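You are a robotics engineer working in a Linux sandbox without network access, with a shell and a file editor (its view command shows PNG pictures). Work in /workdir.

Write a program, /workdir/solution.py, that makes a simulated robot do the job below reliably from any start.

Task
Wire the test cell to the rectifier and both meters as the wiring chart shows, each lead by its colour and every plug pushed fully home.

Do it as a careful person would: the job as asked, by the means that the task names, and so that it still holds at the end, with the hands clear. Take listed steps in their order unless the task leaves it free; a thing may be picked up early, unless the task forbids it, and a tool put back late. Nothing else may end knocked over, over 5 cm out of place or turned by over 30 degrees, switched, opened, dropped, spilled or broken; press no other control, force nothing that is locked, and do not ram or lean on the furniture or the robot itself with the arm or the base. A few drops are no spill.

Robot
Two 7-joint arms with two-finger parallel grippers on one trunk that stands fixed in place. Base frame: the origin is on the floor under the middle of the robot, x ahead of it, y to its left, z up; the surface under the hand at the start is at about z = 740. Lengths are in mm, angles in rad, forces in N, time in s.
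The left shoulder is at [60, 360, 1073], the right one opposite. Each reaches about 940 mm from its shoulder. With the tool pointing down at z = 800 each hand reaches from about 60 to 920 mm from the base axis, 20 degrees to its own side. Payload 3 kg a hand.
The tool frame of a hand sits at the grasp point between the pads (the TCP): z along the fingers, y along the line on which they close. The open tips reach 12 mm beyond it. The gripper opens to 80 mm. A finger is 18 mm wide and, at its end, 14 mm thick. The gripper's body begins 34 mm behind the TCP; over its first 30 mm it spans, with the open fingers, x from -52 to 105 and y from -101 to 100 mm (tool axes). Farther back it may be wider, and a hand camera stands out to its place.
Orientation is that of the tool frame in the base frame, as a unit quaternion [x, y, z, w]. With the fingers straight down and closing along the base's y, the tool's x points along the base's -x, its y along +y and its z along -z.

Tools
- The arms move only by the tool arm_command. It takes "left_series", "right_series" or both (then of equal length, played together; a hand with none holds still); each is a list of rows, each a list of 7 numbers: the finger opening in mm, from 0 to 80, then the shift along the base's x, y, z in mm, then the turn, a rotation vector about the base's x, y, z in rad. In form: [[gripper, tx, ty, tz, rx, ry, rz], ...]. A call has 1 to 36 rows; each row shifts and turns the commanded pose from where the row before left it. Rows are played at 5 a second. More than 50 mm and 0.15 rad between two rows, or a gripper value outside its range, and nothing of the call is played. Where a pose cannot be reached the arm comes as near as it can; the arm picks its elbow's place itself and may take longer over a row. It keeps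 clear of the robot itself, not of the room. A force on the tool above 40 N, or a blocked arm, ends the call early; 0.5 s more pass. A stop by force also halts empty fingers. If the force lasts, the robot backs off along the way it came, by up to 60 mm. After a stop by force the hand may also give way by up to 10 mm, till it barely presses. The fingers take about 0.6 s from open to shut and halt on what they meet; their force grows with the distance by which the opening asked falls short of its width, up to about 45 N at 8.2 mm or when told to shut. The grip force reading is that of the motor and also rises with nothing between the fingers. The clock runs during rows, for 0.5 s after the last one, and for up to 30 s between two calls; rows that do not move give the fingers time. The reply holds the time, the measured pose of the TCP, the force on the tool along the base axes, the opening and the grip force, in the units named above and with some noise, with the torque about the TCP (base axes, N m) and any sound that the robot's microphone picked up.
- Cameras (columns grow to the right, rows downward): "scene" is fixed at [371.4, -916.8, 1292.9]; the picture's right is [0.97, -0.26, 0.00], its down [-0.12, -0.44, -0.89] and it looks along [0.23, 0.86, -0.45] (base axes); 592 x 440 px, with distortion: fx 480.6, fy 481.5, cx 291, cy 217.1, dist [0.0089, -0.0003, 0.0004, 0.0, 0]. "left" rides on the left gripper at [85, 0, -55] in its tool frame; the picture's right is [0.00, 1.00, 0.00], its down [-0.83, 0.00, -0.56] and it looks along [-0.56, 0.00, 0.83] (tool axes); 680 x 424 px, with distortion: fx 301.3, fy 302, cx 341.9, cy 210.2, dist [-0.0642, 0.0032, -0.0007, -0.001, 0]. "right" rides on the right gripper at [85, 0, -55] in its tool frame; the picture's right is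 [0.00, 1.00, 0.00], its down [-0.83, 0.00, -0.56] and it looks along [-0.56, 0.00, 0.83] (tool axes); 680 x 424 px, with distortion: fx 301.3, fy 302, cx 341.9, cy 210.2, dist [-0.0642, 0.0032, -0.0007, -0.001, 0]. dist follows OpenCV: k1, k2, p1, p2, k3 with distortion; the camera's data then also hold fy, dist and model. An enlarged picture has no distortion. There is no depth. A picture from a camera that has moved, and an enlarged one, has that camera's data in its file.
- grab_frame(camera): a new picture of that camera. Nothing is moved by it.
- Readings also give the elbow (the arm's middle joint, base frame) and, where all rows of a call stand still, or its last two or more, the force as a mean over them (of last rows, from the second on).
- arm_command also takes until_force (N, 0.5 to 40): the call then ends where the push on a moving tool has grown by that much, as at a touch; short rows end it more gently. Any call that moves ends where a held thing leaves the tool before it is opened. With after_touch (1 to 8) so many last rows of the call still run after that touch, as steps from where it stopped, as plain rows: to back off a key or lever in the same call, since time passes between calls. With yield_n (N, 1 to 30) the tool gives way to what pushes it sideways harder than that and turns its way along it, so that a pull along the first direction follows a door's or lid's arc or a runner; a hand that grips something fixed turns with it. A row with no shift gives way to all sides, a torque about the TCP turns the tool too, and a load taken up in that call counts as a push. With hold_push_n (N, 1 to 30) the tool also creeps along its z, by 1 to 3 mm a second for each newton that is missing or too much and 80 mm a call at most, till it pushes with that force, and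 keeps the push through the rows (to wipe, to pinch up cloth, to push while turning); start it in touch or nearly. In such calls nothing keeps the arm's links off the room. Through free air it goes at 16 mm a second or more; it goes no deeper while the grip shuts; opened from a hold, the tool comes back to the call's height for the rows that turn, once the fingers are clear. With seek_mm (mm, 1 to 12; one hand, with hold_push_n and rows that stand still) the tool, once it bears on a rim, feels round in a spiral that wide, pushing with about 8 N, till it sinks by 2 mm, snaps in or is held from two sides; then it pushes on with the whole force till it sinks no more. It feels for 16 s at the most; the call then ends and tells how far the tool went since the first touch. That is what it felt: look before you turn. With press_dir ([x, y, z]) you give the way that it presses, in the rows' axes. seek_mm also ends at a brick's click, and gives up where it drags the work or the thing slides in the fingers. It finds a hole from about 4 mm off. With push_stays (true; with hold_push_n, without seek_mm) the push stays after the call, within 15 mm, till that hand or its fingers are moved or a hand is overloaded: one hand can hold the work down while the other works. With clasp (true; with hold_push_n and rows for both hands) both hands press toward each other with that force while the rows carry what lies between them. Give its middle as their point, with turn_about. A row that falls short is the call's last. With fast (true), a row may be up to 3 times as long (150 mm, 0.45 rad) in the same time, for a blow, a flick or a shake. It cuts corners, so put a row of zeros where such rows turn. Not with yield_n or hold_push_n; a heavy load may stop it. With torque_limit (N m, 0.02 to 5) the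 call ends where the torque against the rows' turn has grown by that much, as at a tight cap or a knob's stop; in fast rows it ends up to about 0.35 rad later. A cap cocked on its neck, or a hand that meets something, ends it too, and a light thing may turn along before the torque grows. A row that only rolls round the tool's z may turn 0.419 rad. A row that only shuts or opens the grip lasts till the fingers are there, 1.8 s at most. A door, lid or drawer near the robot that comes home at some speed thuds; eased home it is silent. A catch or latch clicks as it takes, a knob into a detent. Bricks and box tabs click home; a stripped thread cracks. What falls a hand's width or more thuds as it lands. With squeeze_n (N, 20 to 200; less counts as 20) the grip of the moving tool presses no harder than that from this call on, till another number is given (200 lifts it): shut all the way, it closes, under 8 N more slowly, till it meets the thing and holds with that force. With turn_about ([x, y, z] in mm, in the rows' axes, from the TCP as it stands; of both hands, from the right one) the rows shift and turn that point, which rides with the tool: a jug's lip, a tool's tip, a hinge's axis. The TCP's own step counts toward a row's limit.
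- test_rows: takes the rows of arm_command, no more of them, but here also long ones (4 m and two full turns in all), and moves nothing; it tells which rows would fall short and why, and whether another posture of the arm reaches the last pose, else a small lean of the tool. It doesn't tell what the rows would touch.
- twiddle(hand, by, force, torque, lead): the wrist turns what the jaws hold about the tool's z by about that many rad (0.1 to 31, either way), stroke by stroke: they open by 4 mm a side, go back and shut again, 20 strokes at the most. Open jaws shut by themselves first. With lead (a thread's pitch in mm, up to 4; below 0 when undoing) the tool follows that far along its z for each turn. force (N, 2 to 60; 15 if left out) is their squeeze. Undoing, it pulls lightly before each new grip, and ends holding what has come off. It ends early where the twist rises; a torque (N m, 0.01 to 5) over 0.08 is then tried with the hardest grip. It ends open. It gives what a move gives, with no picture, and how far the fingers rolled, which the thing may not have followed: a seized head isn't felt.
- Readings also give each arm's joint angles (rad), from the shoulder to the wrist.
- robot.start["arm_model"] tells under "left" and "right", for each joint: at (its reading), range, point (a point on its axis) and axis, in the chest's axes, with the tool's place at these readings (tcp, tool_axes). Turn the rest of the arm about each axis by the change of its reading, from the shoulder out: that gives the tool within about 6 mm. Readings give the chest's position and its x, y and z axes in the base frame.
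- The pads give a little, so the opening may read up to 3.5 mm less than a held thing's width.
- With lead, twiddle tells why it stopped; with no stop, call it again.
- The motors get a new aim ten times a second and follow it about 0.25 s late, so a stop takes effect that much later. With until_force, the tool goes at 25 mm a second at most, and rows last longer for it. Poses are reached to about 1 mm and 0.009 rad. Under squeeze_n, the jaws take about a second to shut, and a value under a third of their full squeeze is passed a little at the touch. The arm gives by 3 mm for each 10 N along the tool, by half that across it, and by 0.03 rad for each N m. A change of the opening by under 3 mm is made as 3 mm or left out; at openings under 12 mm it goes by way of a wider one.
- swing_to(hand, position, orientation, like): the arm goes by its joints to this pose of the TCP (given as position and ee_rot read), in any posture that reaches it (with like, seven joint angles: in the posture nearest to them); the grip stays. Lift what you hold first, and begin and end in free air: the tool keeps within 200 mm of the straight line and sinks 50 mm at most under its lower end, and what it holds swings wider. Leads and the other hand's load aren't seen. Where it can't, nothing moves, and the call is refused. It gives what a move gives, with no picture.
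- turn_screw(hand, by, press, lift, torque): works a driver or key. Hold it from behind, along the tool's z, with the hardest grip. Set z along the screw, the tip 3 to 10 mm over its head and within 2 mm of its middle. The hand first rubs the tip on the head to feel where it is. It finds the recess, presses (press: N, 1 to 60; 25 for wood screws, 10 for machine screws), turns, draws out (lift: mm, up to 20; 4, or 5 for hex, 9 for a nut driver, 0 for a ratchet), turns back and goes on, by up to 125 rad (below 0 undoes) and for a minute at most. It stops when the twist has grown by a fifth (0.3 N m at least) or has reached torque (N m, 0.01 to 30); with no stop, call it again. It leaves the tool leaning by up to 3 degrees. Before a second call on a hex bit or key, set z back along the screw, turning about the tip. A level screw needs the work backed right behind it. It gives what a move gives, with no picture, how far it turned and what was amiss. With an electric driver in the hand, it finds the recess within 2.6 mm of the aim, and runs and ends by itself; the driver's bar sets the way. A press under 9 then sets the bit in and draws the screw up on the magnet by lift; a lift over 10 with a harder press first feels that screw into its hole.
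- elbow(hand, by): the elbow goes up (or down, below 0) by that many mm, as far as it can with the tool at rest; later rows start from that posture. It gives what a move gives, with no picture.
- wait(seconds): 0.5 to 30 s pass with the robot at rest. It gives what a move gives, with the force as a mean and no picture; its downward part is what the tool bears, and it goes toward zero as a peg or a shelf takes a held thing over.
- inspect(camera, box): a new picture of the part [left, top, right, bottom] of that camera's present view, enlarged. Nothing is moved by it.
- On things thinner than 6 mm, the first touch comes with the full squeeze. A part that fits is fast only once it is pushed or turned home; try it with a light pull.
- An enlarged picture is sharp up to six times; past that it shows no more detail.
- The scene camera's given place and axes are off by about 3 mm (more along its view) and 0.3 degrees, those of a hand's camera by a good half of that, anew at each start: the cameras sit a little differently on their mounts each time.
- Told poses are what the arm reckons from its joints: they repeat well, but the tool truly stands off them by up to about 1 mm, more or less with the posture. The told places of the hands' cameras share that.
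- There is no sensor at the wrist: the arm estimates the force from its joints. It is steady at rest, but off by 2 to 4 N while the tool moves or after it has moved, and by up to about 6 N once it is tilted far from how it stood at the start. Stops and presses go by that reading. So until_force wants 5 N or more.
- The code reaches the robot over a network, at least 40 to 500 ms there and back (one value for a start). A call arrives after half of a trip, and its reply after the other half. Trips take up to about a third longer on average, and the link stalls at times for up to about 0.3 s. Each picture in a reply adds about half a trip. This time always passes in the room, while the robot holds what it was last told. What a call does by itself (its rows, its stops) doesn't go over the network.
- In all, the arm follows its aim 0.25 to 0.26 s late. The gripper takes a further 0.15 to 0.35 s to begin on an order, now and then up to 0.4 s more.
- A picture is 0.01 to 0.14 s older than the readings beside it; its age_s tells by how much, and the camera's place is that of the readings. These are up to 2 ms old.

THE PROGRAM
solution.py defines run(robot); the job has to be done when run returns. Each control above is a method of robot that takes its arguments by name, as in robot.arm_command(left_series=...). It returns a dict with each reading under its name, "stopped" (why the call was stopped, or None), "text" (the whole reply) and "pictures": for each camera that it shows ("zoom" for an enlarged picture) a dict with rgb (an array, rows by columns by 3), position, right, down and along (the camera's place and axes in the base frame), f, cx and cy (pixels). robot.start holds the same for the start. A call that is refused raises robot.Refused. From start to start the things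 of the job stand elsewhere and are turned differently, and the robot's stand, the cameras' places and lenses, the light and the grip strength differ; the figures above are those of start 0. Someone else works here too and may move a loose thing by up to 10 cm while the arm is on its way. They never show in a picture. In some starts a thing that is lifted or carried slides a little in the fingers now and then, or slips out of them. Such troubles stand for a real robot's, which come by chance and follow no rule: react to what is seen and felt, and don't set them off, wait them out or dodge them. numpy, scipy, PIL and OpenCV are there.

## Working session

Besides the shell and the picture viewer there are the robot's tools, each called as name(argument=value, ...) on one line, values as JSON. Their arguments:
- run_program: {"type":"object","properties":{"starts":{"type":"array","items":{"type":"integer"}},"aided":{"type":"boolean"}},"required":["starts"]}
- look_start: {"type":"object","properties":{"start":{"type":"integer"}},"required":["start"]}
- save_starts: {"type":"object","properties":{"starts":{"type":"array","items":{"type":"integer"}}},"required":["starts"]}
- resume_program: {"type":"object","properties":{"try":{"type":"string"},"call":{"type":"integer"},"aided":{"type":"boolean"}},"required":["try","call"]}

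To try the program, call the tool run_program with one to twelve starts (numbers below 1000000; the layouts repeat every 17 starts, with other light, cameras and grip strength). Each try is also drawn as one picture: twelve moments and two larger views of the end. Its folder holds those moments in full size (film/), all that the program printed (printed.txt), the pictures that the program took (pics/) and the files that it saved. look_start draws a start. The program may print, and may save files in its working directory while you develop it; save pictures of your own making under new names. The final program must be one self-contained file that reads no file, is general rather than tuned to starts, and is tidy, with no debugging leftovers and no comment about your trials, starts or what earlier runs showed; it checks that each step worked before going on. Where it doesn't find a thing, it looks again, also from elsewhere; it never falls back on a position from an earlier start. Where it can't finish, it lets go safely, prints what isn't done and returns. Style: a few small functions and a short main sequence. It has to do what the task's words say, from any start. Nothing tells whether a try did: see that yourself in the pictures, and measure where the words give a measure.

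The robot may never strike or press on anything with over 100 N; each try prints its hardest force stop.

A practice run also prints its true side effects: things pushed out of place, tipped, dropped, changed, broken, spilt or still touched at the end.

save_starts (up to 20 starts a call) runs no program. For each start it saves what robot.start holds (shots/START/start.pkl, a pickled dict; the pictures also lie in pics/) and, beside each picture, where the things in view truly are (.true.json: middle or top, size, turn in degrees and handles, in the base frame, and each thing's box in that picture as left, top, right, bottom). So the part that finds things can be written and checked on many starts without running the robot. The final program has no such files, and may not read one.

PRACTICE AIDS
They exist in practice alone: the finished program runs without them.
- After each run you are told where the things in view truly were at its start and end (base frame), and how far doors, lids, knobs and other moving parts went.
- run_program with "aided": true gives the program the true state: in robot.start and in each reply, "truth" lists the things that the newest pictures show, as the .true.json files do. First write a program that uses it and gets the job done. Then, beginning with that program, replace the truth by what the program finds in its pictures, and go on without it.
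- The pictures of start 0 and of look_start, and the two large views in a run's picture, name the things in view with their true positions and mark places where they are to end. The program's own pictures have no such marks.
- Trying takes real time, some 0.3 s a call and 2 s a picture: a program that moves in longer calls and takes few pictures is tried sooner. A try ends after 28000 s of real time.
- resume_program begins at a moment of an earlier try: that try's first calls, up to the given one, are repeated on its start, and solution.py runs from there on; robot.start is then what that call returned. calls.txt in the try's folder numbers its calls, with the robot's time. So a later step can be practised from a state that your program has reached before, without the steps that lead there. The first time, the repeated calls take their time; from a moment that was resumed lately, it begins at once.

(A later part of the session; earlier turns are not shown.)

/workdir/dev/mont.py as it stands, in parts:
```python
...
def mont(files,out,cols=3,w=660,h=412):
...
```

```bash
cd /workdir && cat > dev/log.sh <<'E'
#!/bin/sh
# compact view of a run's log: dev/log.sh DIR [full]
if [ "$2" = full ]; then cut -c1-250 runs/$1/log.txt; else grep -v -e '\]      [lr] ' -e '\]   take' -e 'camera_shift' -e 'look_closely' -e 'push_home True' -e 'LET_GO' runs/$1/log.txt | sed 's/,0\.[0-9][0-9])/)/g; s/°//g; s/ home .*//' | cut -c1-230; fi
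E
chmod +x dev/log.sh; dev/log.sh 007_start0 | head -40; dev/log.sh 007_start1 full | tail -22 | cut -c1-200
```

```text
[  7     4] survey red7(76,331,-97) red8(37,651,78) ora5(153,242,-92) ora6(140,586,87) yel3(192,294,104) yel0(92,-97,-76) blu2(32,220,95) blu1(2,-102,-83) bla9(97,731,88) bla4(90,188,-88)
[  9    12] panel Panel(origin=array([ 739.1, -338. ,  788.4]), yaw=np.float64(-0.000255013483363518))
[ 12    14] survey red7(74,330,-97) red8(35,650,78) ora6(138,585,87) ora5(154,243,-93) yel3(193,294,104) yel0(94,-97,-76) blu2(34,220,94) blu1(4,-102,-82) bla9(95,731,88) bla4(91,189,-90)
[ 13    14] LAY_ASIDE bla4(91,189,-90) R grip(-60,j42,h3.0,c1.0) pose(248,236,20,-50)
[ 24    33] survey red7(74,330,-95) red8(36,651,79) ora6(138,586,87) ora5(154,242,-92) yel3(192,293,103) yel0(93,-98,-75) blu2(33,219,95) blu1(4,-103,-81) bla9(95,709,81) bla4(242,223,-62)
[ 25    33] LAY_ASIDE ora6(138,586,87) L grip(72,j32,h5.0,c1.4) pose(148,380,22,50)
[ 36    53] survey red8(36,651,79) red7(74,330,-95) ora5(141,225,-71) ora6(132,401,8) yel3(192,294,103) yel0(94,-96,-76) blu2(33,220,95) blu1(4,-102,-83) bla4(246,204,-81) bla9(94,710,82)
[ 37    53] LAY_ASIDE ora5(141,225,-71) R grip(-71,j22,h3.0,c0.4) pose(148,294,20,-50)
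[ 48    73] survey red8(36,650,79) red7(74,330,-95) ora5(136,280,-31) ora6(136,414,4) yel3(207,289,113) yel0(93,-97,-75) blu2(32,220,94) blu1(4,-101,-83) bla4(251,213,-76) bla9(94,710,82)
[ 49    73] LAY_ASIDE ora6(136,414,4) L grip(4,j22,h3.0,c0.0) pose(148,355,20,50)
[ 60    91] survey red7(73,329,-95) red8(36,650,80) ora5(135,273,-26) ora6(134,366,0) yel3(206,289,113) yel0(93,-97,-76) blu2(32,219,94) blu1(3,-102,-83) bla4(252,204,-83) bla9(94,710,83)
[ 61    91] RAKE blu2(32,219,94) R -0.00 80
[ 70   108] survey red8(36,650,78) red7(73,330,-96) ora5(135,273,-26) ora6(134,367,0) yel3(206,289,113) yel0(94,-97,-76) blu2(115,204,116) blu1(4,-98,-79) bla4(253,205,-84) bla9(94,711,83)
[ 71   108] RAKE blu1(4,-98,-79) R -0.00 45
[ 80   126] survey red8(36,651,79) red7(74,330,-96) ora5(135,273,-26) ora6(135,367,3) yel3(206,289,113) yel0(94,-97,-76) blu2(118,213,119) blu1(53,-97,-87) bla4(253,204,-84) bla9(94,711,82)
[ 81   126] LAY_ASIDE blu1(53,-97,-87) R grip(93,j22,h3.0,BACK,c1.8) pose(163,17,20,100)
[ 85   136] survey red7(74,330,-95) red8(36,651,79) ora5(136,274,-26) ora6(135,367,3) yel3(207,290,112) yel0(94,-96,-76) blu2(118,214,119) blu1(54,-96,-87) bla4(254,205,-84) bla9(94,711,82)
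[ 86   136] LAY_ASIDE blu1(54,-96,-87) R grip(93,j22,h3.0,BACK,c3.3) pose(163,17,20,100)
[ 90   145] survey red7(74,330,-95) red8(36,650,79) ora5(136,274,-26) ora6(135,367,0) yel3(207,290,112) yel0(94,-96,-76) blu1(54,-96,-87) blu2(118,214,119) bla4(254,206,-84) bla9(94,710,82)
[ 91   145] RAKE blu1(54,-96,-87) R -0.00 80
[100   162] survey red8(34,649,78) red7(74,329,-97) ora5(136,273,-26) ora6(135,366,0) yel3(207,289,113) yel0(150,-99,-102) blu2(118,216,106) blu1(138,-100,-104) bla9(93,709,83) bla4(254,205,-83)
[101   162] RAKE blu1(138,-100,-104) R -0.00 60
[110   178] survey red8(36,651,79) red7(74,330,-94) ora5(136,273,-26) ora6(134,367,-1) yel3(206,289,113) yel0(212,-90,-118) blu2(116,214,90) blu1(200,-93,-119) bla4(253,204,-85) bla9(94,711,82)
[111   178] RAKE blu1(200,-93,-119) R -0.00 60
[120   197] survey red7(74,330,-96) red8(36,651,78) ora5(136,274,-26) ora6(135,367,3) yel3(206,289,113) yel0(266,-69,-132) blu2(117,205,77) blu1(259,-79,-133) bla4(253,204,-84) bla9(94,711,82)
[121   197] RAKE blu1(259,-79,-133) R -0.00 60
[130   213] survey red7(73,329,-95) red8(36,648,79) ora5(136,273,-26) ora6(134,366,0) yel3(207,289,113) yel0(266,-71,-133) blu2(117,204,78) blu1(260,-81,-133) bla4(253,203,-83) bla9(95,708,83)
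[131   213] RAKE blu1(260,-81,-133) R -0.44 60
[138   232]   SETBACK in survey a move ended early
[141   235] survey red8(36,651,78) red7(73,331,-95) ora5(136,274,-26) ora6(134,368,0) yel3(206,291,113) yel0(316,-31,-149) blu2(117,205,74) blu1(310,-40,-150) bla4(253,205,-83) bla9(94,711,83)
[142   235] RAKE blu1(310,-40,-150) R -0.00 80
[149   252]   SETBACK in survey a move ended early
[150   253]   SETBACK in survey a move ended early
[151   254]   SETBACK in survey a move ended early
[152   255]   SETBACK in survey a move ended early
[153   256]   SETBACK in survey a move ended early
[154   257]   SETBACK in survey a move ended early
[155   258]   SETBACK in survey a move ended early
[156   259]   SETBACK in survey a move ended early
[157   260]   SETBACK in survey a move ended early
[247   370]      r [216.9  49.3  19.6] F [-1.3, -0.2, 1.3] o 12.2 
[247   370]   take [-5.2 -0.  17.2]
[252   378]      r [38.   0.1 61.3] F [-5.6, -0.2, 1.7] o 12.2 {'until_force': 12}
[253   381]      r [26.2  0.7 61.2] F [-4.4, -1.1, 1.4] o 12.2 {'until_force': 24} heard: snap stopped in row 11 (right hand): the force on the tool changed by as much as was asked; the commanded
[253   381]   push_home True
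[254   382]      r [25.2  0.2 60.9] F [-0.8, -1.4, -0.1] o 30.0 
[258   386] survey bla9(216,628,52°,0.80) home [0, 1, 2, 3, 5, 6, 7, 8] red blu ora yel bla 
[259   386] PLUG_IN bla9(216,628,52°,0.80) L grip(52°,j22,h3.0,c0.1) pose(101,622,39,0°)
[261   389]   look_closely bla9(216,627,52°,0.81)
[263   392]      l [223.4 618.1  17.8] F [0.2, -0.4, -0.3] o 22.0 {'until_force': 7}
[264   394]      l [223.3 618.3  17.9] F [0.2, -0.3, -0.5] o 12.2 
[264   394]   take [-5.9 -0.  15.9]
[269   401]      l [ 37.7 623.5  58.9] F [-5.5, 3.8, -0.9] o 12.2 {'until_force': 12}
[270   404]      l [ 25.6 623.4  59.4] F [-6.1, 2.6, -0.6] o 12.2 {'until_force': 24} heard: snap stopped in row 11 (left hand): the force on the tool changed by as much as was asked; the commanded 
[270   404]   push_home True
[271   405]      l [ 25.6 623.4  59.4] F [-0.5, 0.6, -0.6] o 30.0 
[275   409] survey home [0, 1, 2, 3, 5, 6, 7, 8, 9] red blu ora yel bla 
[278   411] survey home [0, 1, 2, 3, 5, 6, 7, 8, 9] red blu ora yel bla 
[281   414] survey home [0, 1, 2, 3, 5, 6, 7, 8, 9] red blu ora yel bla 
[284   417] survey home [0, 1, 2, 3, 5, 6, 7, 8, 9] red blu ora yel bla 
[287   420] survey home [0, 1, 2, 3, 5, 6, 7, 8, 9] red blu ora yel bla 
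[287   420] END [0, 1, 2, 3, 5, 6, 7, 8, 9]
```

```bash
cd /workdir && dev/log.sh 007_start10 | head -48 | cut -c1-200; grep -n -B8 -m1 'passed its limit' runs/007_start10/log.txt | cut -c1-200
```

```text
[  7     4] survey red7(35,303,-85) red8(59,625,93) ora6(113,596,85) ora5(148,254,-95) yel3(82,495,83) yel0(59,91,-81) blu1(123,4,-92) blu2(118,327,88) bla4(330,4,-93) bla9(288,547,83)
[  9    11] panel Panel(origin=array([ 740.4, -288.6,  788.3]), yaw=np.float64(0.001953232875941093))
[ 12    14] survey red7(35,300,-86) red8(58,625,93) ora6(113,596,85) ora5(149,255,-97) yel3(81,494,82) yel0(60,91,-81) blu1(125,4,-92) blu2(119,327,88) bla4(331,4,-93) bla9(287,548,83)
[ 13    14] LAY_ASIDE ora6(113,596,85) L grip(70,j32,h3.0,c0.6) pose(148,380,20,50)
[ 24    36] survey red7(36,302,-87) red8(58,625,93) ora5(141,111,-36) ora6(141,391,46) yel3(81,494,82) yel0(61,91,-81) blu1(125,5,-92) blu2(119,327,88) bla4(331,5,-93) bla9(287,548,82)
[ 25    36] LAY_ASIDE ora5(141,111,-36) R grip(-36,j22,h5.0,c0.1) pose(173,294,22,-50)
[ 36    55] survey red7(36,300,-85) red8(59,625,95) ora6(129,419,-32) ora5(166,279,-36) yel3(82,495,83) yel0(62,91,-83) blu1(125,5,-90) blu2(119,327,88) bla4(331,4,-93) bla9(287,548,83)
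[ 37    55] LAY_ASIDE ora6(129,419,-32) L grip(-32,j22,h5.0,c0.2) pose(148,380,22,50)
[ 48    75] survey red7(35,300,-85) red8(59,625,93) ora5(149,223,7) ora6(139,390,26) yel3(82,494,82) yel0(60,91,-81) blu1(124,4,-91) blu2(118,327,88) bla4(330,5,-91) bla9(287,548,84)
[ 49    75] LAY_ASIDE ora5(149,223,7) R grip(7,j22,h3.0,c0.0) pose(173,294,20,-50)
[ 60    94] survey red7(35,304,-86) red8(58,625,95) ora6(125,413,-35) ora5(166,284,-36) yel3(82,495,83) yel0(61,92,-81) blu1(125,6,-92) blu2(119,328,88) bla4(331,5,-92) bla9(286,549,82)
[ 61    94] LAY_ASIDE blu1(125,6,-92) R grip(-77,j32,h3.0,c0.8) pose(248,39,20,-50)
[ 72   112] survey red7(35,300,-86) red8(58,625,93) ora6(125,413,-34) ora5(171,279,-38) yel3(82,494,83) yel0(60,91,-81) blu2(132,284,39) blu1(243,25,-63) bla4(331,4,-93) bla9(287,548,82)
[ 73   112] LAY_ASIDE blu2(132,284,39) R grip(39,j22,h5.0,c0.3) pose(248,150,22,50)
[ 84   131] survey red7(36,302,-87) red8(58,625,93) ora6(125,413,-35) ora5(171,279,-38) yel3(82,494,83) yel0(61,91,-81) blu2(241,162,19) blu1(241,3,-3) bla9(287,548,82) bla4(331,5,-92)
[ 85   131] LAY_ASIDE yel3(82,494,83) L grip(53,j42,h5.0,c1.0) pose(148,208,22,50)
[ 96   150] survey red7(36,303,-86) red8(59,625,93) ora5(200,248,-44) ora6(113,451,1) yel3(195,129,-58) yel0(70,111,-83) blu2(241,162,19) blu1(241,3,-3) bla9(287,548,83) bla4(330,5,-90)
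[ 97   150] RAKE red7(36,303,-86) L 0.00 60
[106   166] survey red7(102,306,-103) red8(59,624,91) ora5(200,247,-44) ora6(113,450,1) yel3(194,129,-58) yel0(70,111,-83) blu2(240,162,19) blu1(241,3,-3) bla9(288,548,83) bla4(331,4,-92)
[107   166] LAY_ASIDE red8(59,624,91) L grip(-35,j58,h3.0,BACK,c3.4) pose(138,579,20,-100)
[118   189] survey red8(142,588,113) red7(83,280,-102) ora5(200,247,-44) ora6(112,450,0) yel3(195,129,-58) yel0(70,111,-83) blu2(240,162,19) blu1(241,3,-3) bla9(287,548,83) bla4(330,5,-92)
[119   189] PLUG_IN red8(142,588,113) L grip(98,j32,h5.0,c1.2) pose(101,542,41,0)
[135   217] survey red7(77,285,-74) ora5(200,247,-44) ora6(136,444,-7) yel3(194,129,-58) yel0(70,111,-84) blu2(240,162,19) blu1(241,2,-5) bla9(287,548,83) bla4(330,5,-93)
[136   217] PLUG_IN red7(77,285,-74) L grip(-44,j42,h3.0,c0.7) pose(101,444,39,0)
[152   246] survey ora5(200,248,-44) ora6(136,444,-6) yel3(194,129,-58) yel0(69,111,-83) blu2(240,163,21) blu1(241,2,-5) bla9(286,548,81) bla4(331,5,-93)
[153   246] PLUG_IN yel3(194,129,-58) R grip(-43,j32,h3.0,c0.2) pose(101,193,39,0)
[166   275]   push_home False
[166   275]   SETBACK in plug_in the yellow plug didn't snap in
[172   283] survey ora5(199,247,-43) ora6(136,444,-5) yel3(103,189,-13) yel0(57,112,-85) blu2(278,191,32) blu1(241,3,-3) bla9(288,547,83) bla4(331,4,-92)
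[173   283] PLUG_IN yel3(103,189,-13) R grip(-13,j22,h3.0,c0.0) pose(101,193,39,0)
[189   310] survey ora5(200,247,-44) ora6(136,443,-5) yel0(57,113,-85) blu2(278,191,32) blu1(241,2,-5) bla9(287,548,83) bla4(330,4,-90)
[190   310] RAKE yel0(57,113,-85) R 0.00 60
[199   325] survey ora5(200,247,-44) ora6(136,444,-5) yel0(114,133,-133) blu2(278,192,34) blu1(241,3,-3) bla9(287,549,82) bla4(331,4,-92)
[200   325] PLUG_IN yel0(114,133,-133) R grip(-91,j50,h3.0,c2.2) pose(101,-0,39,0)
[216   353] survey ora5(200,247,-44) ora6(136,443,-5) blu2(277,191,32) blu1(241,2,-3) bla9(287,547,83) bla4(330,5,-92)
[217   353] PLUG_IN blu2(277,191,32) R grip(32,j22,h5.0,c0.1) pose(101,135,41,0)
[233   379] survey ora5(200,247,-44) ora6(136,443,-6) blu1(245,-24,-103) bla4(331,4,-92) bla9(287,548,83)
[234   379] PLUG_IN blu1(245,-24,-103) R grip(-88,j32,h5.0,c1.1) pose(101,54,41,0)
[242   398]   SETBACK in push_home a move ended early
[248   407] survey ora5(199,246,-43) ora6(135,444,-5) blu1(97,46,-10) bla4(331,4,-92) bla9(287,548,83)
[249   407] PLUG_IN blu1(97,46,-10) R grip(-10,j22,h5.0,c0.5) pose(101,54,41,0)
[257   420]   SETBACK in push_home a move ended early
[263   428] survey ora5(200,246,-43) ora6(135,444,-5) blu1(99,45,-11) bla4(331,4,-93) bla9(287,548,83)
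[264   428] PLUG_IN blu1(99,45,-11) R grip(-41,j42,h5.0,c1.0) pose(101,54,41,0)
[270   440]   SETBACK in plug_in a move ended early
[276   448] survey ora5(200,247,-43) ora6(135,444,-5) blu1(92,44,-19) bla4(331,4,-93) bla9(287,548,83)
[277   448] PLUG_IN blu1(92,44,-19) R grip(11,j42,h5.0,c1.3) pose(101,54,41,0)
[293   475] survey ora5(200,247,-43) ora6(136,443,-6) bla4(331,4,-92) bla9(288,547,83)
163-[259   424]      r [110.3  53.8  21.1] F [-0.5, 0.1, 0.2] o 11.9 {'until_force': 7}
164-[260   425]      r [110.4  53.8  21.1] F [-0.8, 0.3, 0.1] o 32.1 
165-[263   428] survey ora5(200,246,-43°,0.92) ora6(135,444,-5°,0.86) blu1(99,45,-11°,0.78) bla4(331,4,-93°,0.82) bla9(287,548,83°,0.81) home [0, 2, 3, 7, 8] red yel blu ora bla 
166-[264   428] PLUG_IN blu1(99,45,-11°,0.78) R grip(-41°,j42,h5.0,c1.0) pose(101,54,41,0°)
167-[266   433]   look_closely blu1(97,45,-5°,0.85)
168-[268   436]      r [102.7  50.1  19. ] F [-0.7, -0.6, -0.3] o 42.1 {'until_force': 7}
169-[269   438]      r [102.7  50.1  19.2] F [-0.8, -0.5, -0.4] o 13.0 
170-[269   438]   take [-5.3  0.  17. ]
171:[270   440]      r [102.8  49.2  79.8] F [-0.9, -0.9, -1.0] o 13.8  stopped in row 4 (right hand): the force on the tool passed its limit at 40 N (the readings are from
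```

```bash
cd /workdir && cat > dev/calls.py <<'E'
import pickle,sys,numpy as np,cv2
def load(run):
    out=[]; f=open(f'/workdir/runs/{run}/calls.pkl','rb')
    while True:
        try: out.append(pickle.load(f))
        except EOFError: return out
def rgb(run,n): return cv2.imread(f'/workdir/runs/{run}/pics/{n:03d}_zoom.png')[:,:,::-1].copy()
if __name__=='__main__':
    np.set_printoptions(precision=2,suppress=True,linewidth=200)
    for c in load(sys.argv[1]):
        if c['n'] in map(int,sys.argv[2:]):
            r=c['reply']; print(c['n'],c['name'],c['who'][1:4],[l for l in r['text'].split('\n') if not l.startswith(('left_','right_','chest','left joints','right joints'))])
            for s in ('left','right'):
                if s+'_series' in c['kw'] and s+'_position' in r: print('   ',s,len(c['kw'][s+'_series']),r[s+'_position'],r[s+'_joint angles'],r[s+'_elbow'],r[s+'_force'])
E
python3 dev/calls.py 007_start0 138 149 150 | cut -c1-420;  python3 dev/calls.py 007_start10 242 257 | cut -c1-420; dev/log.sh 007_start10 full | sed -n '/^\[294/,/^\[325/p' | cut -c1-170; dev/log.sh 007_start1 | sed -n '1,400p' | grep -v survey | cut -c1-110; dev/log.sh 007_start1 | grep survey | tail -9 | head -5
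```

```text
138 arm_command ['survey', 'g', 'wire'] ['time: 232.1', "right hand out of reach, approached as far as the arm can: row 3 (row 3: the arm would meet the robot's body; short by 19.0 mm and 0.0 rad)", 'hardest press of base, trunk or arm so far: 40 N', 'stops so far: 2']
    left 9 [460.4, 394.8, 1094.4] [0.967, -0.742, -0.888, 2.417, -0.559, 1.335, 0.398] [13.1, 540.9, 1340.9] [1.7, 0.4, 1.7]
    right 9 [441.5, -399.6, 892.2] [-2.133, 0.443, 1.82, 2.826, -1.792, 0.456, 1.733] [65.1, -502.2, 1366.9] [1.1, -0.2, 0.1]
149 arm_command ['survey', 'g', 'wire'] ['time: 251.8', "right hand out of reach, approached as far as the arm can: row 3 (row 3: the arm would meet the robot's body; short by 9.0 mm and 0.0 rad)", 'hardest press of base, trunk or arm so far: 40 N', 'stops so far: 2']
    left 9 [460.6, 392.4, 1094.7] [0.977, -0.747, -0.887, 2.419, -0.569, 1.339, 0.412] [14.0, 542.0, 1340.1] [1.4, -1.5, 0.8]
    right 9 [372.7, -380.4, 901.4] [-2.878, 0.307, 2.412, 2.93, -2.122, -0.019, 1.641] [38.9, -422.9, 1393.0] [0.7, -0.4, -1.1]
150 arm_command ['survey', 'g', 'wire'] ['time: 252.9', "right hand out of reach, approached as far as the arm can: row 1 (row 1: the arm would meet the robot's body; short by 9.0 mm and 0.0 rad)", 'hardest press of base, trunk or arm so far: 40 N', 'stops so far: 2']
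    left 7 [460.5, 392.5, 1094.7] [0.977, -0.747, -0.887, 2.417, -0.569, 1.339, 0.412] [14.0, 542.0, 1340.1] [1.3, -1.5, 0.9]
    right 7 [372.7, -380.4, 901.4] [-2.878, 0.307, 2.412, 2.93, -2.124, -0.019, 1.641] [38.9, -422.9, 1393.0] [0.7, -0.2, -1.1]
242 arm_command ['go', 'push_home', 'g'] ['time: 397.9', 'right hand out of reach, approached as far as the arm can: row 2 (row 2: joint 3 at its end (1 is at the shoulder); short by 8.0 mm and 0.0 rad)']
    right 2 [678.2, -235.0, 797.9] [-2.758, -0.656, 2.861, 2.114, -0.696, -0.119, 0.909] [305.9, -286.0, 1275.3] [-0.8, -0.3, -1.7]
257 arm_command ['go', 'push_home', 'g'] ['time: 420.0', 'right hand out of reach, approached as far as the arm can: row 2 (row 2: joint 3 at its end (1 is at the shoulder); short by 8.0 mm and 0.0 rad)']
    right 2 [678.2, -234.6, 798.1] [-2.742, -0.658, 2.85, 2.122, -0.644, -0.127, 0.866] [305.2, -282.1, 1274.9] [-0.5, -0.1, -1.0]
[294   475] PLUG_IN ora5(200,247,-43°,0.91) R grip(-43°,j22,h3.0,c0.0) pose(101,309,39,0°)
[296   480]   look_closely ora5(200,249,-45°,0.93)
[298   483]      r [208.7 257.1  17.9] F [-0.2, 0.1, 0.2] o 21.6 {'until_force': 7}
[299   485]      r [208.8 257.1  18.1] F [-0.2, 0.1, 0.2] o 11.9 
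[299   485]   take [-5.8 -0.  16. ]
[304   492]      r [ 38.2 310.2  59.5] F [-6.6, 0.6, 0.8] o 11.9 {'until_force': 12}
[305   495]      r [ 27.4 310.6  59.7] F [-2.5, 2.2, 1.0] o 11.9 {'until_force': 24} heard: snap stopped in row 11 (right hand): the force on the tool changed by as much 
[305   495]   push_home True
[306   497]      r [ 26.9 308.3  59.3] F [0.0, 0.5, -0.9] o 30.0 
[310   501] survey ora6(131,459,27°,0.82) bla4(330,4,-90°,0.80) bla9(287,548,83°,0.79) home [0, 1, 2, 3, 5, 7, 8] red yel blu ora bla 
[311   501] PLUG_IN ora6(131,459,27°,0.82) L grip(27°,j22,h5.0,c0.9) pose(101,390,41,0°)
[313   505]   look_closely ora6(129,459,26°,0.88)
[315   508]      l [141.  453.4  24.6] F [-4.0, -1.5, -0.5] o 22.1 {'until_force': 7} stopped in row 4 (left hand): the force on the tool changed by as much as was asked;
[315   508]   SETBACK in take the hand met something on its way down
[315   508] LET_GO
[318   512] survey ora6(126,458,37°,0.82) bla4(331,5,-93°,0.82) bla9(287,549,82°,0.80) home [0, 1, 2, 3, 5, 7, 8] red yel blu ora bla 
[319   512] PLUG_IN ora6(126,458,37°,0.82) L grip(52°,j32,h5.0,c1.4) pose(101,390,41,0°)
[321   517]   look_closely ora6(126,458,38°,0.81)
[323   521]      l [131.8 449.4  23.5] F [-1.3, -2.6, 3.1] o 32.1 {'until_force': 7} stopped in row 4 (left hand): the force on the tool changed by as much as was asked; 
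[323   521]   SETBACK in take the hand met something on its way down
[323   521] LET_GO
[326   524] survey ora6(128,459,38°,0.83) bla4(331,5,-92°,0.82) bla9(288,548,83°,0.80) home [0, 1, 2, 3, 5, 7, 8] red yel blu ora bla 
[327   524] PLUG_IN ora6(128,459,38°,0.83) L grip(-4°,j50,h5.0,c2.0) pose(101,390,41,0°)
[329   529]   look_closely ora6(126,459,38°,0.88)
[331   533]      l [131.9 459.2  19.7] F [-3.4, -3.0, -0.1] o 50.0 {'until_force': 7}
[332   535]      l [131.5 459.4  21.4] F [-3.4, -1.8, 2.8] o 11.6 
[332   535]   take [-5.  -0.  17.6]
[337   541]      l [ 46.5 389.5  61.7] F [-5.2, 0.4, -0.6] o 11.6 {'until_force': 12} stopped in row 7 (left hand): the force on the tool changed by as much as was asked;
[338   559]      l [ 43.3 395.   60.2] F [-12.7, -2.2, -3.1] o 11.6 {'seek_mm': 5} the left tool went since the first touch: [2.1, 5.7, -0.7]
[338   559]   push_home False
[338   559]   SETBACK in plug_in the orange plug didn't snap in
[338   559] LET_GO
[340   563]      l [104.6 400.3  26. ] F [-1.3, 1.1, 1.7] o 11.6 {'until_force': 7} stopped in row 8 (left hand): the force on the tool changed by as much as was asked; t
[341   564]      l [105.2 399.3  24.9] F [-2.9, -1.1, 0.0] o 31.6 
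[342   567]      l [ 96.3 418.8 139.3] F [1.5, 2.1, -5.3] o 35.9  stopped in row 5 (left hand): the force on the tool passed its limit at 59 N (the readings are from 
[342   567]   SETBACK in survey a move ended early
[342   567] LET_GO
[343   569]      l [ 92.3 431.9 146.5] F [1.7, -1.7, -8.8] o 31.6  stopped in row 3 (left hand): the force on the tool passed its limit at 57 N (the readings are from 
[343   569]   SETBACK in survey a move ended early
[343   569] LET_GO
[344   571]      l [ 90.6 438.5 149.8] F [4.2, -1.4, -12.1] o 31.6  stopped in row 3 (left hand): the force on the tool passed its limit at 60 N (the readings are from 
[344   571]   SETBACK in survey a move ended early
[344   571] LET_GO
[345   573]      l [ 90.1 443.8 150.8] F [4.5, -4.0, -15.4] o 31.6  stopped in row 3 (left hand): the force on the tool passed its limit at 57 N (the readings are from 
[345   573]   SETBACK in survey a move ended early
[345   573] LET_GO
[346   576]      l [ 89.7 446.5 150.1] F [2.5, -4.1, -12.7] o 31.6  stopped in row 3 (left hand): the force on the tool passed its limit at 50 N (the readings are from 
[346   576]   SETBACK in survey a move ended early
[346   576] LET_GO
[347   578]      l [ 89.6 448.4 150.2] F [3.1, -2.9, -13.7] o 31.6  stopped in row 3 (left hand): the force on the tool passed its limit at 49 N (the readings are from 
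[347   578]   SETBACK in survey a move ended early
[347   578] LET_GO
[348   580]      l [ 89.7 449.  151.4] F [4.6, -4.8, -14.7] o 31.6  stopped in row 3 (left hand): the force on the tool passed its limit at 62 N (the readings are from 
[348   580]   SETBACK in survey a move ended early
[348   580] LET_GO
[349   582]      l [ 90.9 452.5 151.5] F [5.3, -5.9, -13.6] o 31.3  stopped in row 3 (left hand): the force on the tool passed its limit at 57 N (the readings are from 
[349   582]   SETBACK in survey a move ended early
[349   582] LET_GO
[350   584]      l [ 92.1 453.1 150.8] F [3.6, -4.3, -13.4] o 31.3  stopped in row 3 (left hand): the force on the tool passed its limit at 55 N (the readings are from 
[350   584]   SETBACK in survey a move ended early
[350   584] LET_GO
[351   586]      l [ 90.  453.4 151.7] F [3.9, -3.3, -14.6] o 31.6  stopped in row 3 (left hand): the force on the tool passed its limit at 45 N (the readings are from 
[351   586]   SETBACK in survey a move ended early
[351   586] LET_GO
[352   588]      l [ 89.4 453.3 151.9] F [4.0, -4.8, -13.5] o 31.6  stopped in row 3 (left hand): the force on the tool passed its limit at 46 N (the readings are from 
[352   588]   SETBACK in survey a move ended early
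[352   588] LET_GO
[353   590]      l [ 91.  454.1 151.7] F [3.7, -4.4, -14.5] o 31.6  stopped in row 3 (left hand): the force on the tool passed its limit at 56 N (the readings are from 
[353   590]   SETBACK in survey a move ended early
[353   590] LET_GO
[354   593]      l [ 90.9 454.6 151.7] F [2.8, -4.3, -12.2] o 31.6  stopped in row 3 (left hand): the force on the tool passed its limit at 54 N (the readings are from 
[354   593]   SETBACK in survey a move ended early
[354   593] LET_GO
[355   595]      l [ 90.9 454.2 151.7] F [2.5, -3.6, -11.4] o 31.6  stopped in row 3 (left hand): the force on the tool passed its limit at 50 N (the readings are from 
[355   595]   SETBACK in survey a move ended early
[355   595] LET_GO
[356   597]      l [ 89.1 453.5 152.4] F [4.2, -3.3, -12.8] o 31.6  stopped in row 3 (left hand): the force on the tool passed its limit at 47 N (the readings are from 
[356   597]   SETBACK in survey a move ended early
[356   597] LET_GO
[357   599]      l [ 88.7 454.  152.8] F [4.4, -5.5, -12.0] o 31.6  stopped in row 3 (left hand): the force on the tool passed its limit at 47 N (the readings are from 
[357   599]   SETBACK in survey a move ended early
[357   599] LET_GO
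[358   601]      l [ 89.6 453.2 152.7] F [3.6, -4.5, -13.8] o 31.6  stopped in row 3 (left hand): the force on the tool passed its limit at 47 N (the readings are from 
[358   601]   SETBACK in survey a move ended early
[358   601] LET_GO
[359   603]      l [ 91.  453.5 151.9] F [6.0, -3.1, -13.0] o 31.6  stopped in row 3 (left hand): the force on the tool passed its limit at 53 N (the readings are from 
[359   603]   SETBACK in survey a move ended early
[359   603] LET_GO
[360   605]      l [ 90.2 454.3 152.7] F [3.6, -4.5, -14.5] o 31.6  stopped in row 3 (left hand): the force on the tool passed its limit at 46 N (the readings are from 
[360   605]   SETBACK in survey a move ended early
[360   605] LET_GO
[361   607]      l [ 90.9 453.6 152.9] F [3.3, -3.0, -15.0] o 31.6  stopped in row 3 (left hand): the force on the tool passed its limit at 48 N (the readings are from 
[361   607]   SETBACK in survey a move ended early
[361   607] LET_GO
[362   608]      l [ 90.3 452.8 153.1] F [4.3, -3.5, -14.4] o 31.6  stopped in row 3 (left hand): the force on the tool passed its limit at 48 N (the readings are from 
[362   608]   SETBACK in survey a move ended early
[362   608] LET_GO
[362   608] END [0, 1, 2, 3, 5, 7, 8]
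[  9     9] panel Panel(origin=array([ 740.3, -238.8,  788.3]), yaw=np.float64(0.004056972318574251))
[ 13    12] LAY_ASIDE yel3(130,490,77) L grip(62,j32,h3.0,c0.5) pose(173,183,20,50)
[ 25    31] LAY_ASIDE yel3(115,169,16) R grip(16,j22,h3.0,c0.0) pose(173,208,20,50)
[ 30    40]   SETBACK in take the grip on the yellow plug is not good
[ 35    44] LAY_ASIDE yel3(114,168,16) R grip(-14,j42,h3.0,c0.8) pose(173,208,20,50)
[ 47    62] LAY_ASIDE ora6(170,582,84) L grip(69,j32,h3.0,c0.6) pose(148,380,20,50)
[ 59    80] RAKE red7(30,359,-87) L 0.00 60
[ 69    95] LAY_ASIDE red8(41,681,92) L grip(-73,j32,h3.0,BACK,c1.7) pose(138,579,20,-100)
[ 81   114] LAY_ASIDE red7(95,308,-138) L grip(57,j32,h5.0,BACK,c1.6) pose(138,457,22,100)
[ 93   133] PLUG_IN red8(183,643,-158) L grip(-142,j32,h5.0,c1.9) pose(101,542,41,0)
[110   163] PLUG_IN red7(108,459,-112) L grip(-82,j42,h3.0,c1.4) pose(101,444,39,0)
[127   191] PLUG_IN blu1(105,-65,-92) R grip(-77,j32,h3.0,c0.7) pose(101,54,39,0)
[144   217] PLUG_IN blu2(83,250,50) R grip(35,j32,h5.0,c0.3) pose(101,135,41,0)
[161   240] PLUG_IN ora5(254,111,-90) R grip(-75,j32,h5.0,c1.7) pose(101,309,41,0)
[167   252]   SETBACK in plug_in a move ended early
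[171   255] PLUG_IN ora6(134,425,10) L grip(10,j22,h3.0,c0.0) pose(101,390,39,0)
[188   280] RAKE ora5(68,289,-5) L 0.00 30
[198   296] PLUG_IN ora5(102,277,-12) L grip(-12,j22,h5.0,c0.6) pose(101,309,41,0)
[203   306]   SETBACK in take the grip on the orange plug is not good
[208   310] PLUG_IN ora5(101,276,-12) L grip(-42,j42,h5.0,c1.2) pose(101,309,41,0)
[225   335] PLUG_IN yel3(150,265,91) R grip(76,j32,h3.0,c0.7) pose(101,193,39,0)
[242   360] PLUG_IN yel0(219,37,-119) R grip(-104,j32,h5.0,c1.4) pose(101,0,41,0)
[259   386] PLUG_IN bla9(216,628,52) L grip(52,j22,h3.0,c0.1) pose(101,622,39,0)
[287   420] END [0, 1, 2, 3, 5, 6, 7, 8, 9]
[207   310] survey ora5(101,276,-12) yel0(216,20,-87) yel3(150,266,92) bla4(62,248,-38) bla9(215,626,61)
[224   335] survey yel3(150,265,91) yel0(216,20,-88) bla9(216,627,52)
[241   360] survey yel0(219,37,-119) bla9(215,628,52)
[258   386] survey bla9(216,628,52)
[275   409] survey
```

View /workdir/runs/007_start10/film.png

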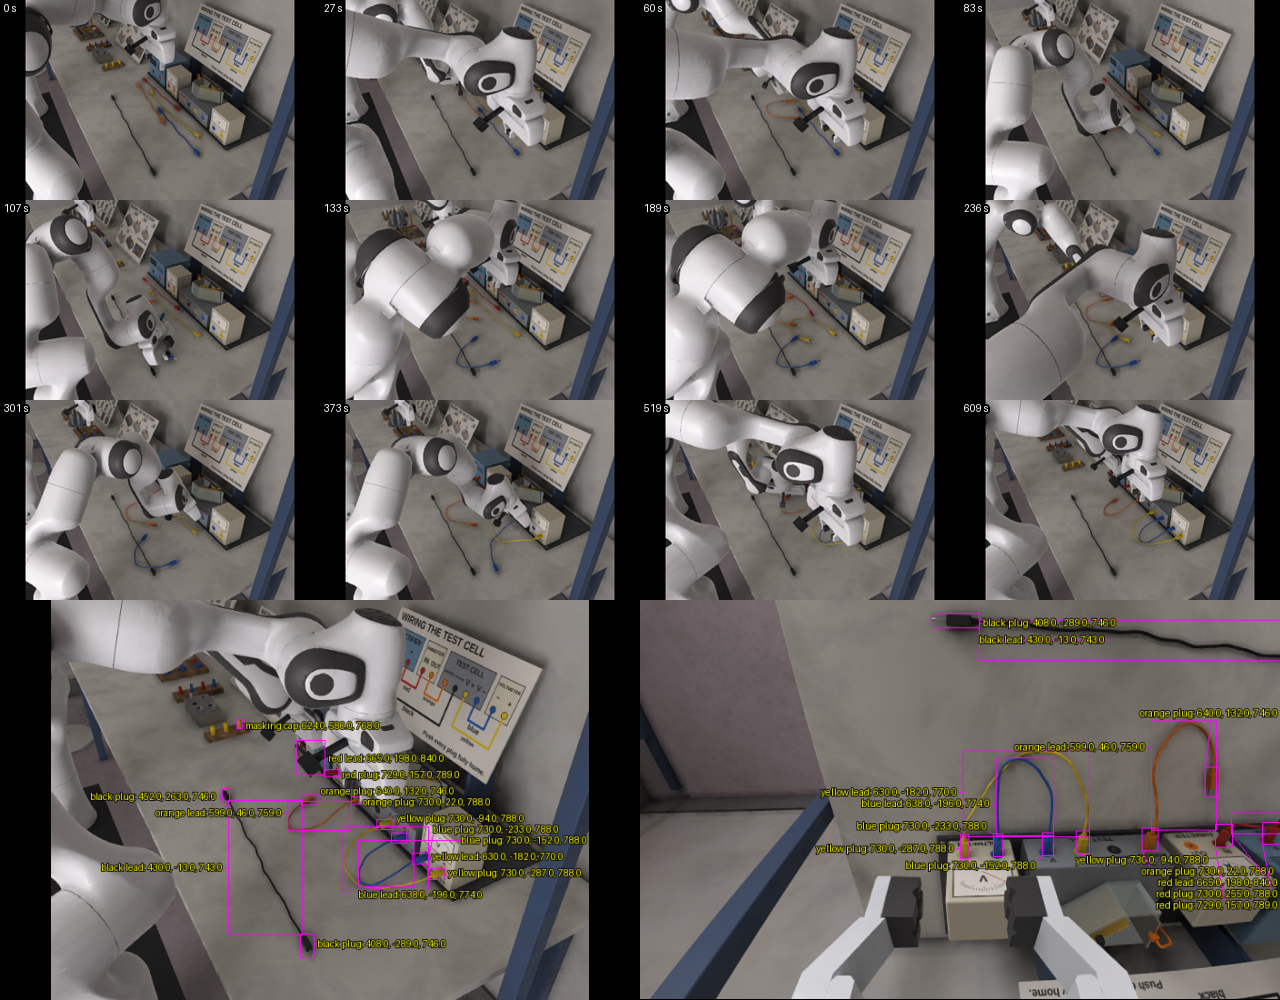

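```bash
cd /workdir && grep -n -m2 -B3 'hardest press' runs/007_start0/log.txt | cut -c1-200; grep -c 'hardest press' runs/007_start{1,6,10}/log.txt; grep 'SETBACK in look' runs/007_start*/log.txt | cut -c1-140; grep -A1 '^\[167' runs/007_start1/log.txt | cut -c1-200 | head -3; python3 - <<'E'
import sys; sys.path.insert(0,'dev')
import calls,mont,numpy as np
np.set_printoptions(precision=1,suppress=True,linewidth=200)
for run in ('007_start0','007_start6'):
    C=calls.load(run)
    print(run,[ (c['n'],*np.round(c['reply']['right_joint angles'],1)[[0,1,2,4]].tolist()) for c in C if c['name']=='arm_command' and 'survey' in c['who']][:16])
C=calls.load('007_start0')
for c in C:
    if 131<=c['n']<=138 and c['name']=='arm_command': print(c['n'],c['reply']['right_position'],c['reply']['right_joint angles'],c['reply']['right_elbow'],'press' in c['reply']['text'])
ims=[]
def at(run,lo,hi,who):
    return [calls.rgb(run,c['n'])[:,:,::-1] for c in calls.load(run) if lo<=c['n']<=hi and c['name']=='inspect' and who in c['who']]
ims=at('007_start10',266,266,'look_closely')+at('007_start10',329,329,'look_closely')+at('007_start10',333,336,'plug_in')+at('007_start0',82,84,'look_closely')+at('007_start10',154,164,'plug_in')
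mont.mont(ims,'view/a.png',3,520,325)
E
grep -A4 '^\[160' runs/007_start10/log.txt | cut -c1-200 | head -1;  sed -n '/^\[163/,/^\[166.*False/p' runs/007_start10/log.txt | cut -c1-200
```

```text
45-[ 75   118]      r [  0.1 -98.3  27.7] F [0.4, 0.5, 0.7] o 0.0 {'until_force': 6} stopped in row 5 (right hand): the force on the tool changed by as much as was asked; the commanded 
46-[ 80   126] survey red8(36,651,79°,0.84) red7(74,330,-96°,0.84) ora5(135,273,-26°,0.91) ora6(135,367,3°,0.90) yel3(206,289,113°,0.92) yel0(94,-97,-76°,0.89) blu2(118,213,119°,0.87) blu1(53,-97,-87°
47-[ 81   126] LAY_ASIDE blu1(53,-97,-87°,0.86) R grip(93°,j22,h3.0,BACK,c1.8) pose(163,17,20,100°)
48:[ 82   132]      l [308.6 807.9 360.6] F [2.1, 0.2, 1.7] o 36.0  the right wrist leant on something, up to 60 N hardest press of base, trunk or arm so far: 40 N stopped in row 14 (right hand): the 
49-[ 82   132]   SETBACK in look_closely a move ended early
50-[ 82   132] LET_GO
51:[ 83   136]      l [200.7 535.  340.5] F [2.4, 0.0, 0.8] o 36.0  the right wrist leant on something, up to 11 N hardest press of base, trunk or arm so far: 40 N
runs/007_start1/log.txt:0
runs/007_start6/log.txt:0
runs/007_start10/log.txt:0
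runs/007_start0/log.txt:[ 82   132]   SETBACK in look_closely a move ended early
runs/007_start0/log.txt:[ 87   142]   SETBACK in look_closely a move ended early
[167   252]      r [101.8 309.1  43.2] F [0.6, -2.5, 2.0] o 0.0  stopped in row 13 (right hand): the held thing left the tool; the commanded pose is now the measured
[167   252]   SETBACK in plug_in a move ended early
[167   252] LET_GO
007_start0 [(5, 0.1, -0.1, 0.1, 0.0), (10, 0.0, -0.1, 0.2, 0.0), (22, 1.7, -0.6, -1.3, -0.5), (34, 1.7, -0.6, -1.3, -0.5), (46, 1.6, -0.4, -1.3, -0.3), (58, 1.6, -0.4, -1.3, -0.3), (68, 1.9, -1.0, -1.3, -0.9), (78, 1.9, -1.0, -1.3, -0.8), (83, 1.8, -0.8, -1.3, -0.7), (88, 1.8, -0.7, -1.3, -0.6), (98, 1.8, -0.7, -1.3, -0.6), (108, 1.7, -0.5, -1.3, -0.5), (118, 1.6, -0.4, -1.2, -0.3), (128, 1.5, -0.3, -1.2, -0.2), (138, -2.1, 0.4, 1.8, -1.8), (139, -1.5, 0.5, 1.8, -0.4)]
007_start6 [(5, 0.2, -0.2, 0.0, 0.0), (10, 0.5, -0.3, -0.3, -0.0), (22, 0.5, -0.3, -0.3, -0.0), (34, 1.5, -0.6, -1.1, -0.5), (46, 2.4, 0.4, -2.3, 0.3), (56, 2.4, 0.4, -2.3, 0.3), (66, 2.4, 0.4, -2.3, 0.3), (83, 2.2, 0.5, -2.1, 0.5), (95, 2.1, 0.6, -2.1, 0.5), (112, 2.1, 0.6, -2.1, 0.5), (129, 2.2, 0.6, -2.1, 0.5), (146, 2.1, 0.6, -2.0, 0.5), (163, 2.1, 0.6, -2.0, 0.5), (180, 2.0, 0.7, -2.0, 0.6), (197, 2.0, 0.7, -2.0, 0.6), (215, 2.0, 0.8, -2.0, 0.7)]
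132 [497.6, -425.2, 831.6] [-1.1, 0.321, 0.799, 2.546, -2.063, 0.295, 2.063] [182.8, -471.2, 1355.0] True
134 [497.6, -426.1, 776.6] [-1.201, 0.611, 0.869, 2.51, -2.227, 0.51, 2.072] [200.1, -546.9, 1301.0] True
135 [498.0, -426.7, 762.6] [-1.321, 0.761, 0.953, 2.515, -2.251, 0.634, 1.977] [188.0, -587.9, 1269.0] True
136 [437.5, -398.8, 761.9] [-1.653, 1.049, 1.126, 2.742, -2.367, 0.962, 1.834] [111.1, -657.0, 1200.0] True
137 [440.6, -399.7, 791.8] [-1.717, 0.995, 1.234, 2.772, -2.264, 0.932, 1.794] [96.1, -648.1, 1222.0] True
138 [441.5, -399.6, 892.2] [-2.133, 0.443, 1.82, 2.826, -1.792, 0.456, 1.733] [65.1, -502.2, 1366.9] True
[163   264]      r [ 43.7 192.9  58.9] F [-1.6, 0.6, -0.4] o 11.9 {'until_force': 12} stopped in row 7 (right hand): the force on the tool changed by as much as was asked; the commanded 
[164   270]      r [ 36.  195.1  55.7] F [0.6, 1.8, 1.1] o 11.9 {'seek_mm': 5} the right tool went since the first touch: [7.8, 1.9, -3.0] stopped in row 2 (right hand): it sank and bears again, or is
[165   272]      r [ 36.  195.   55.7] F [-1.4, 0.4, 2.4] o 11.9 {'until_force': 24} stopped in row 6 (right hand): the force on the tool changed by as much as was asked; the commanded 
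[166   275]      r [ 35.6 195.1  56. ] F [-2.1, 1.5, 1.9] o 11.9 {'until_force': 35} stopped in row 7 (right hand): the force on the tool changed by as much as was asked; the commanded 
[166   275]   push_home False[ WARN:0@0.044] global loadsave.cpp:275 findDecoder imread_('/workdir/runs/007_start10/pics/266_zoom.png'): can't open/read file: check file path/integrity
Traceback (most recent call last):
  File "<stdin>", line 13, in <module>
  File "<stdin>", line 12, in at
  File "/workdir/dev/calls.py", line 7, in rgb
    def rgb(run,n): return cv2.imread(f'/workdir/runs/{run}/pics/{n:03d}_zoom.png')[:,:,::-1].copy()
                           ~~~~~~~~~~~~~~~~~~~~~~~~~~~~~~~~~~~~~~~~~~~~~~~~~~~~~~~~^^^^^^^^^^
TypeError: 'NoneType' object is not subscriptable
```

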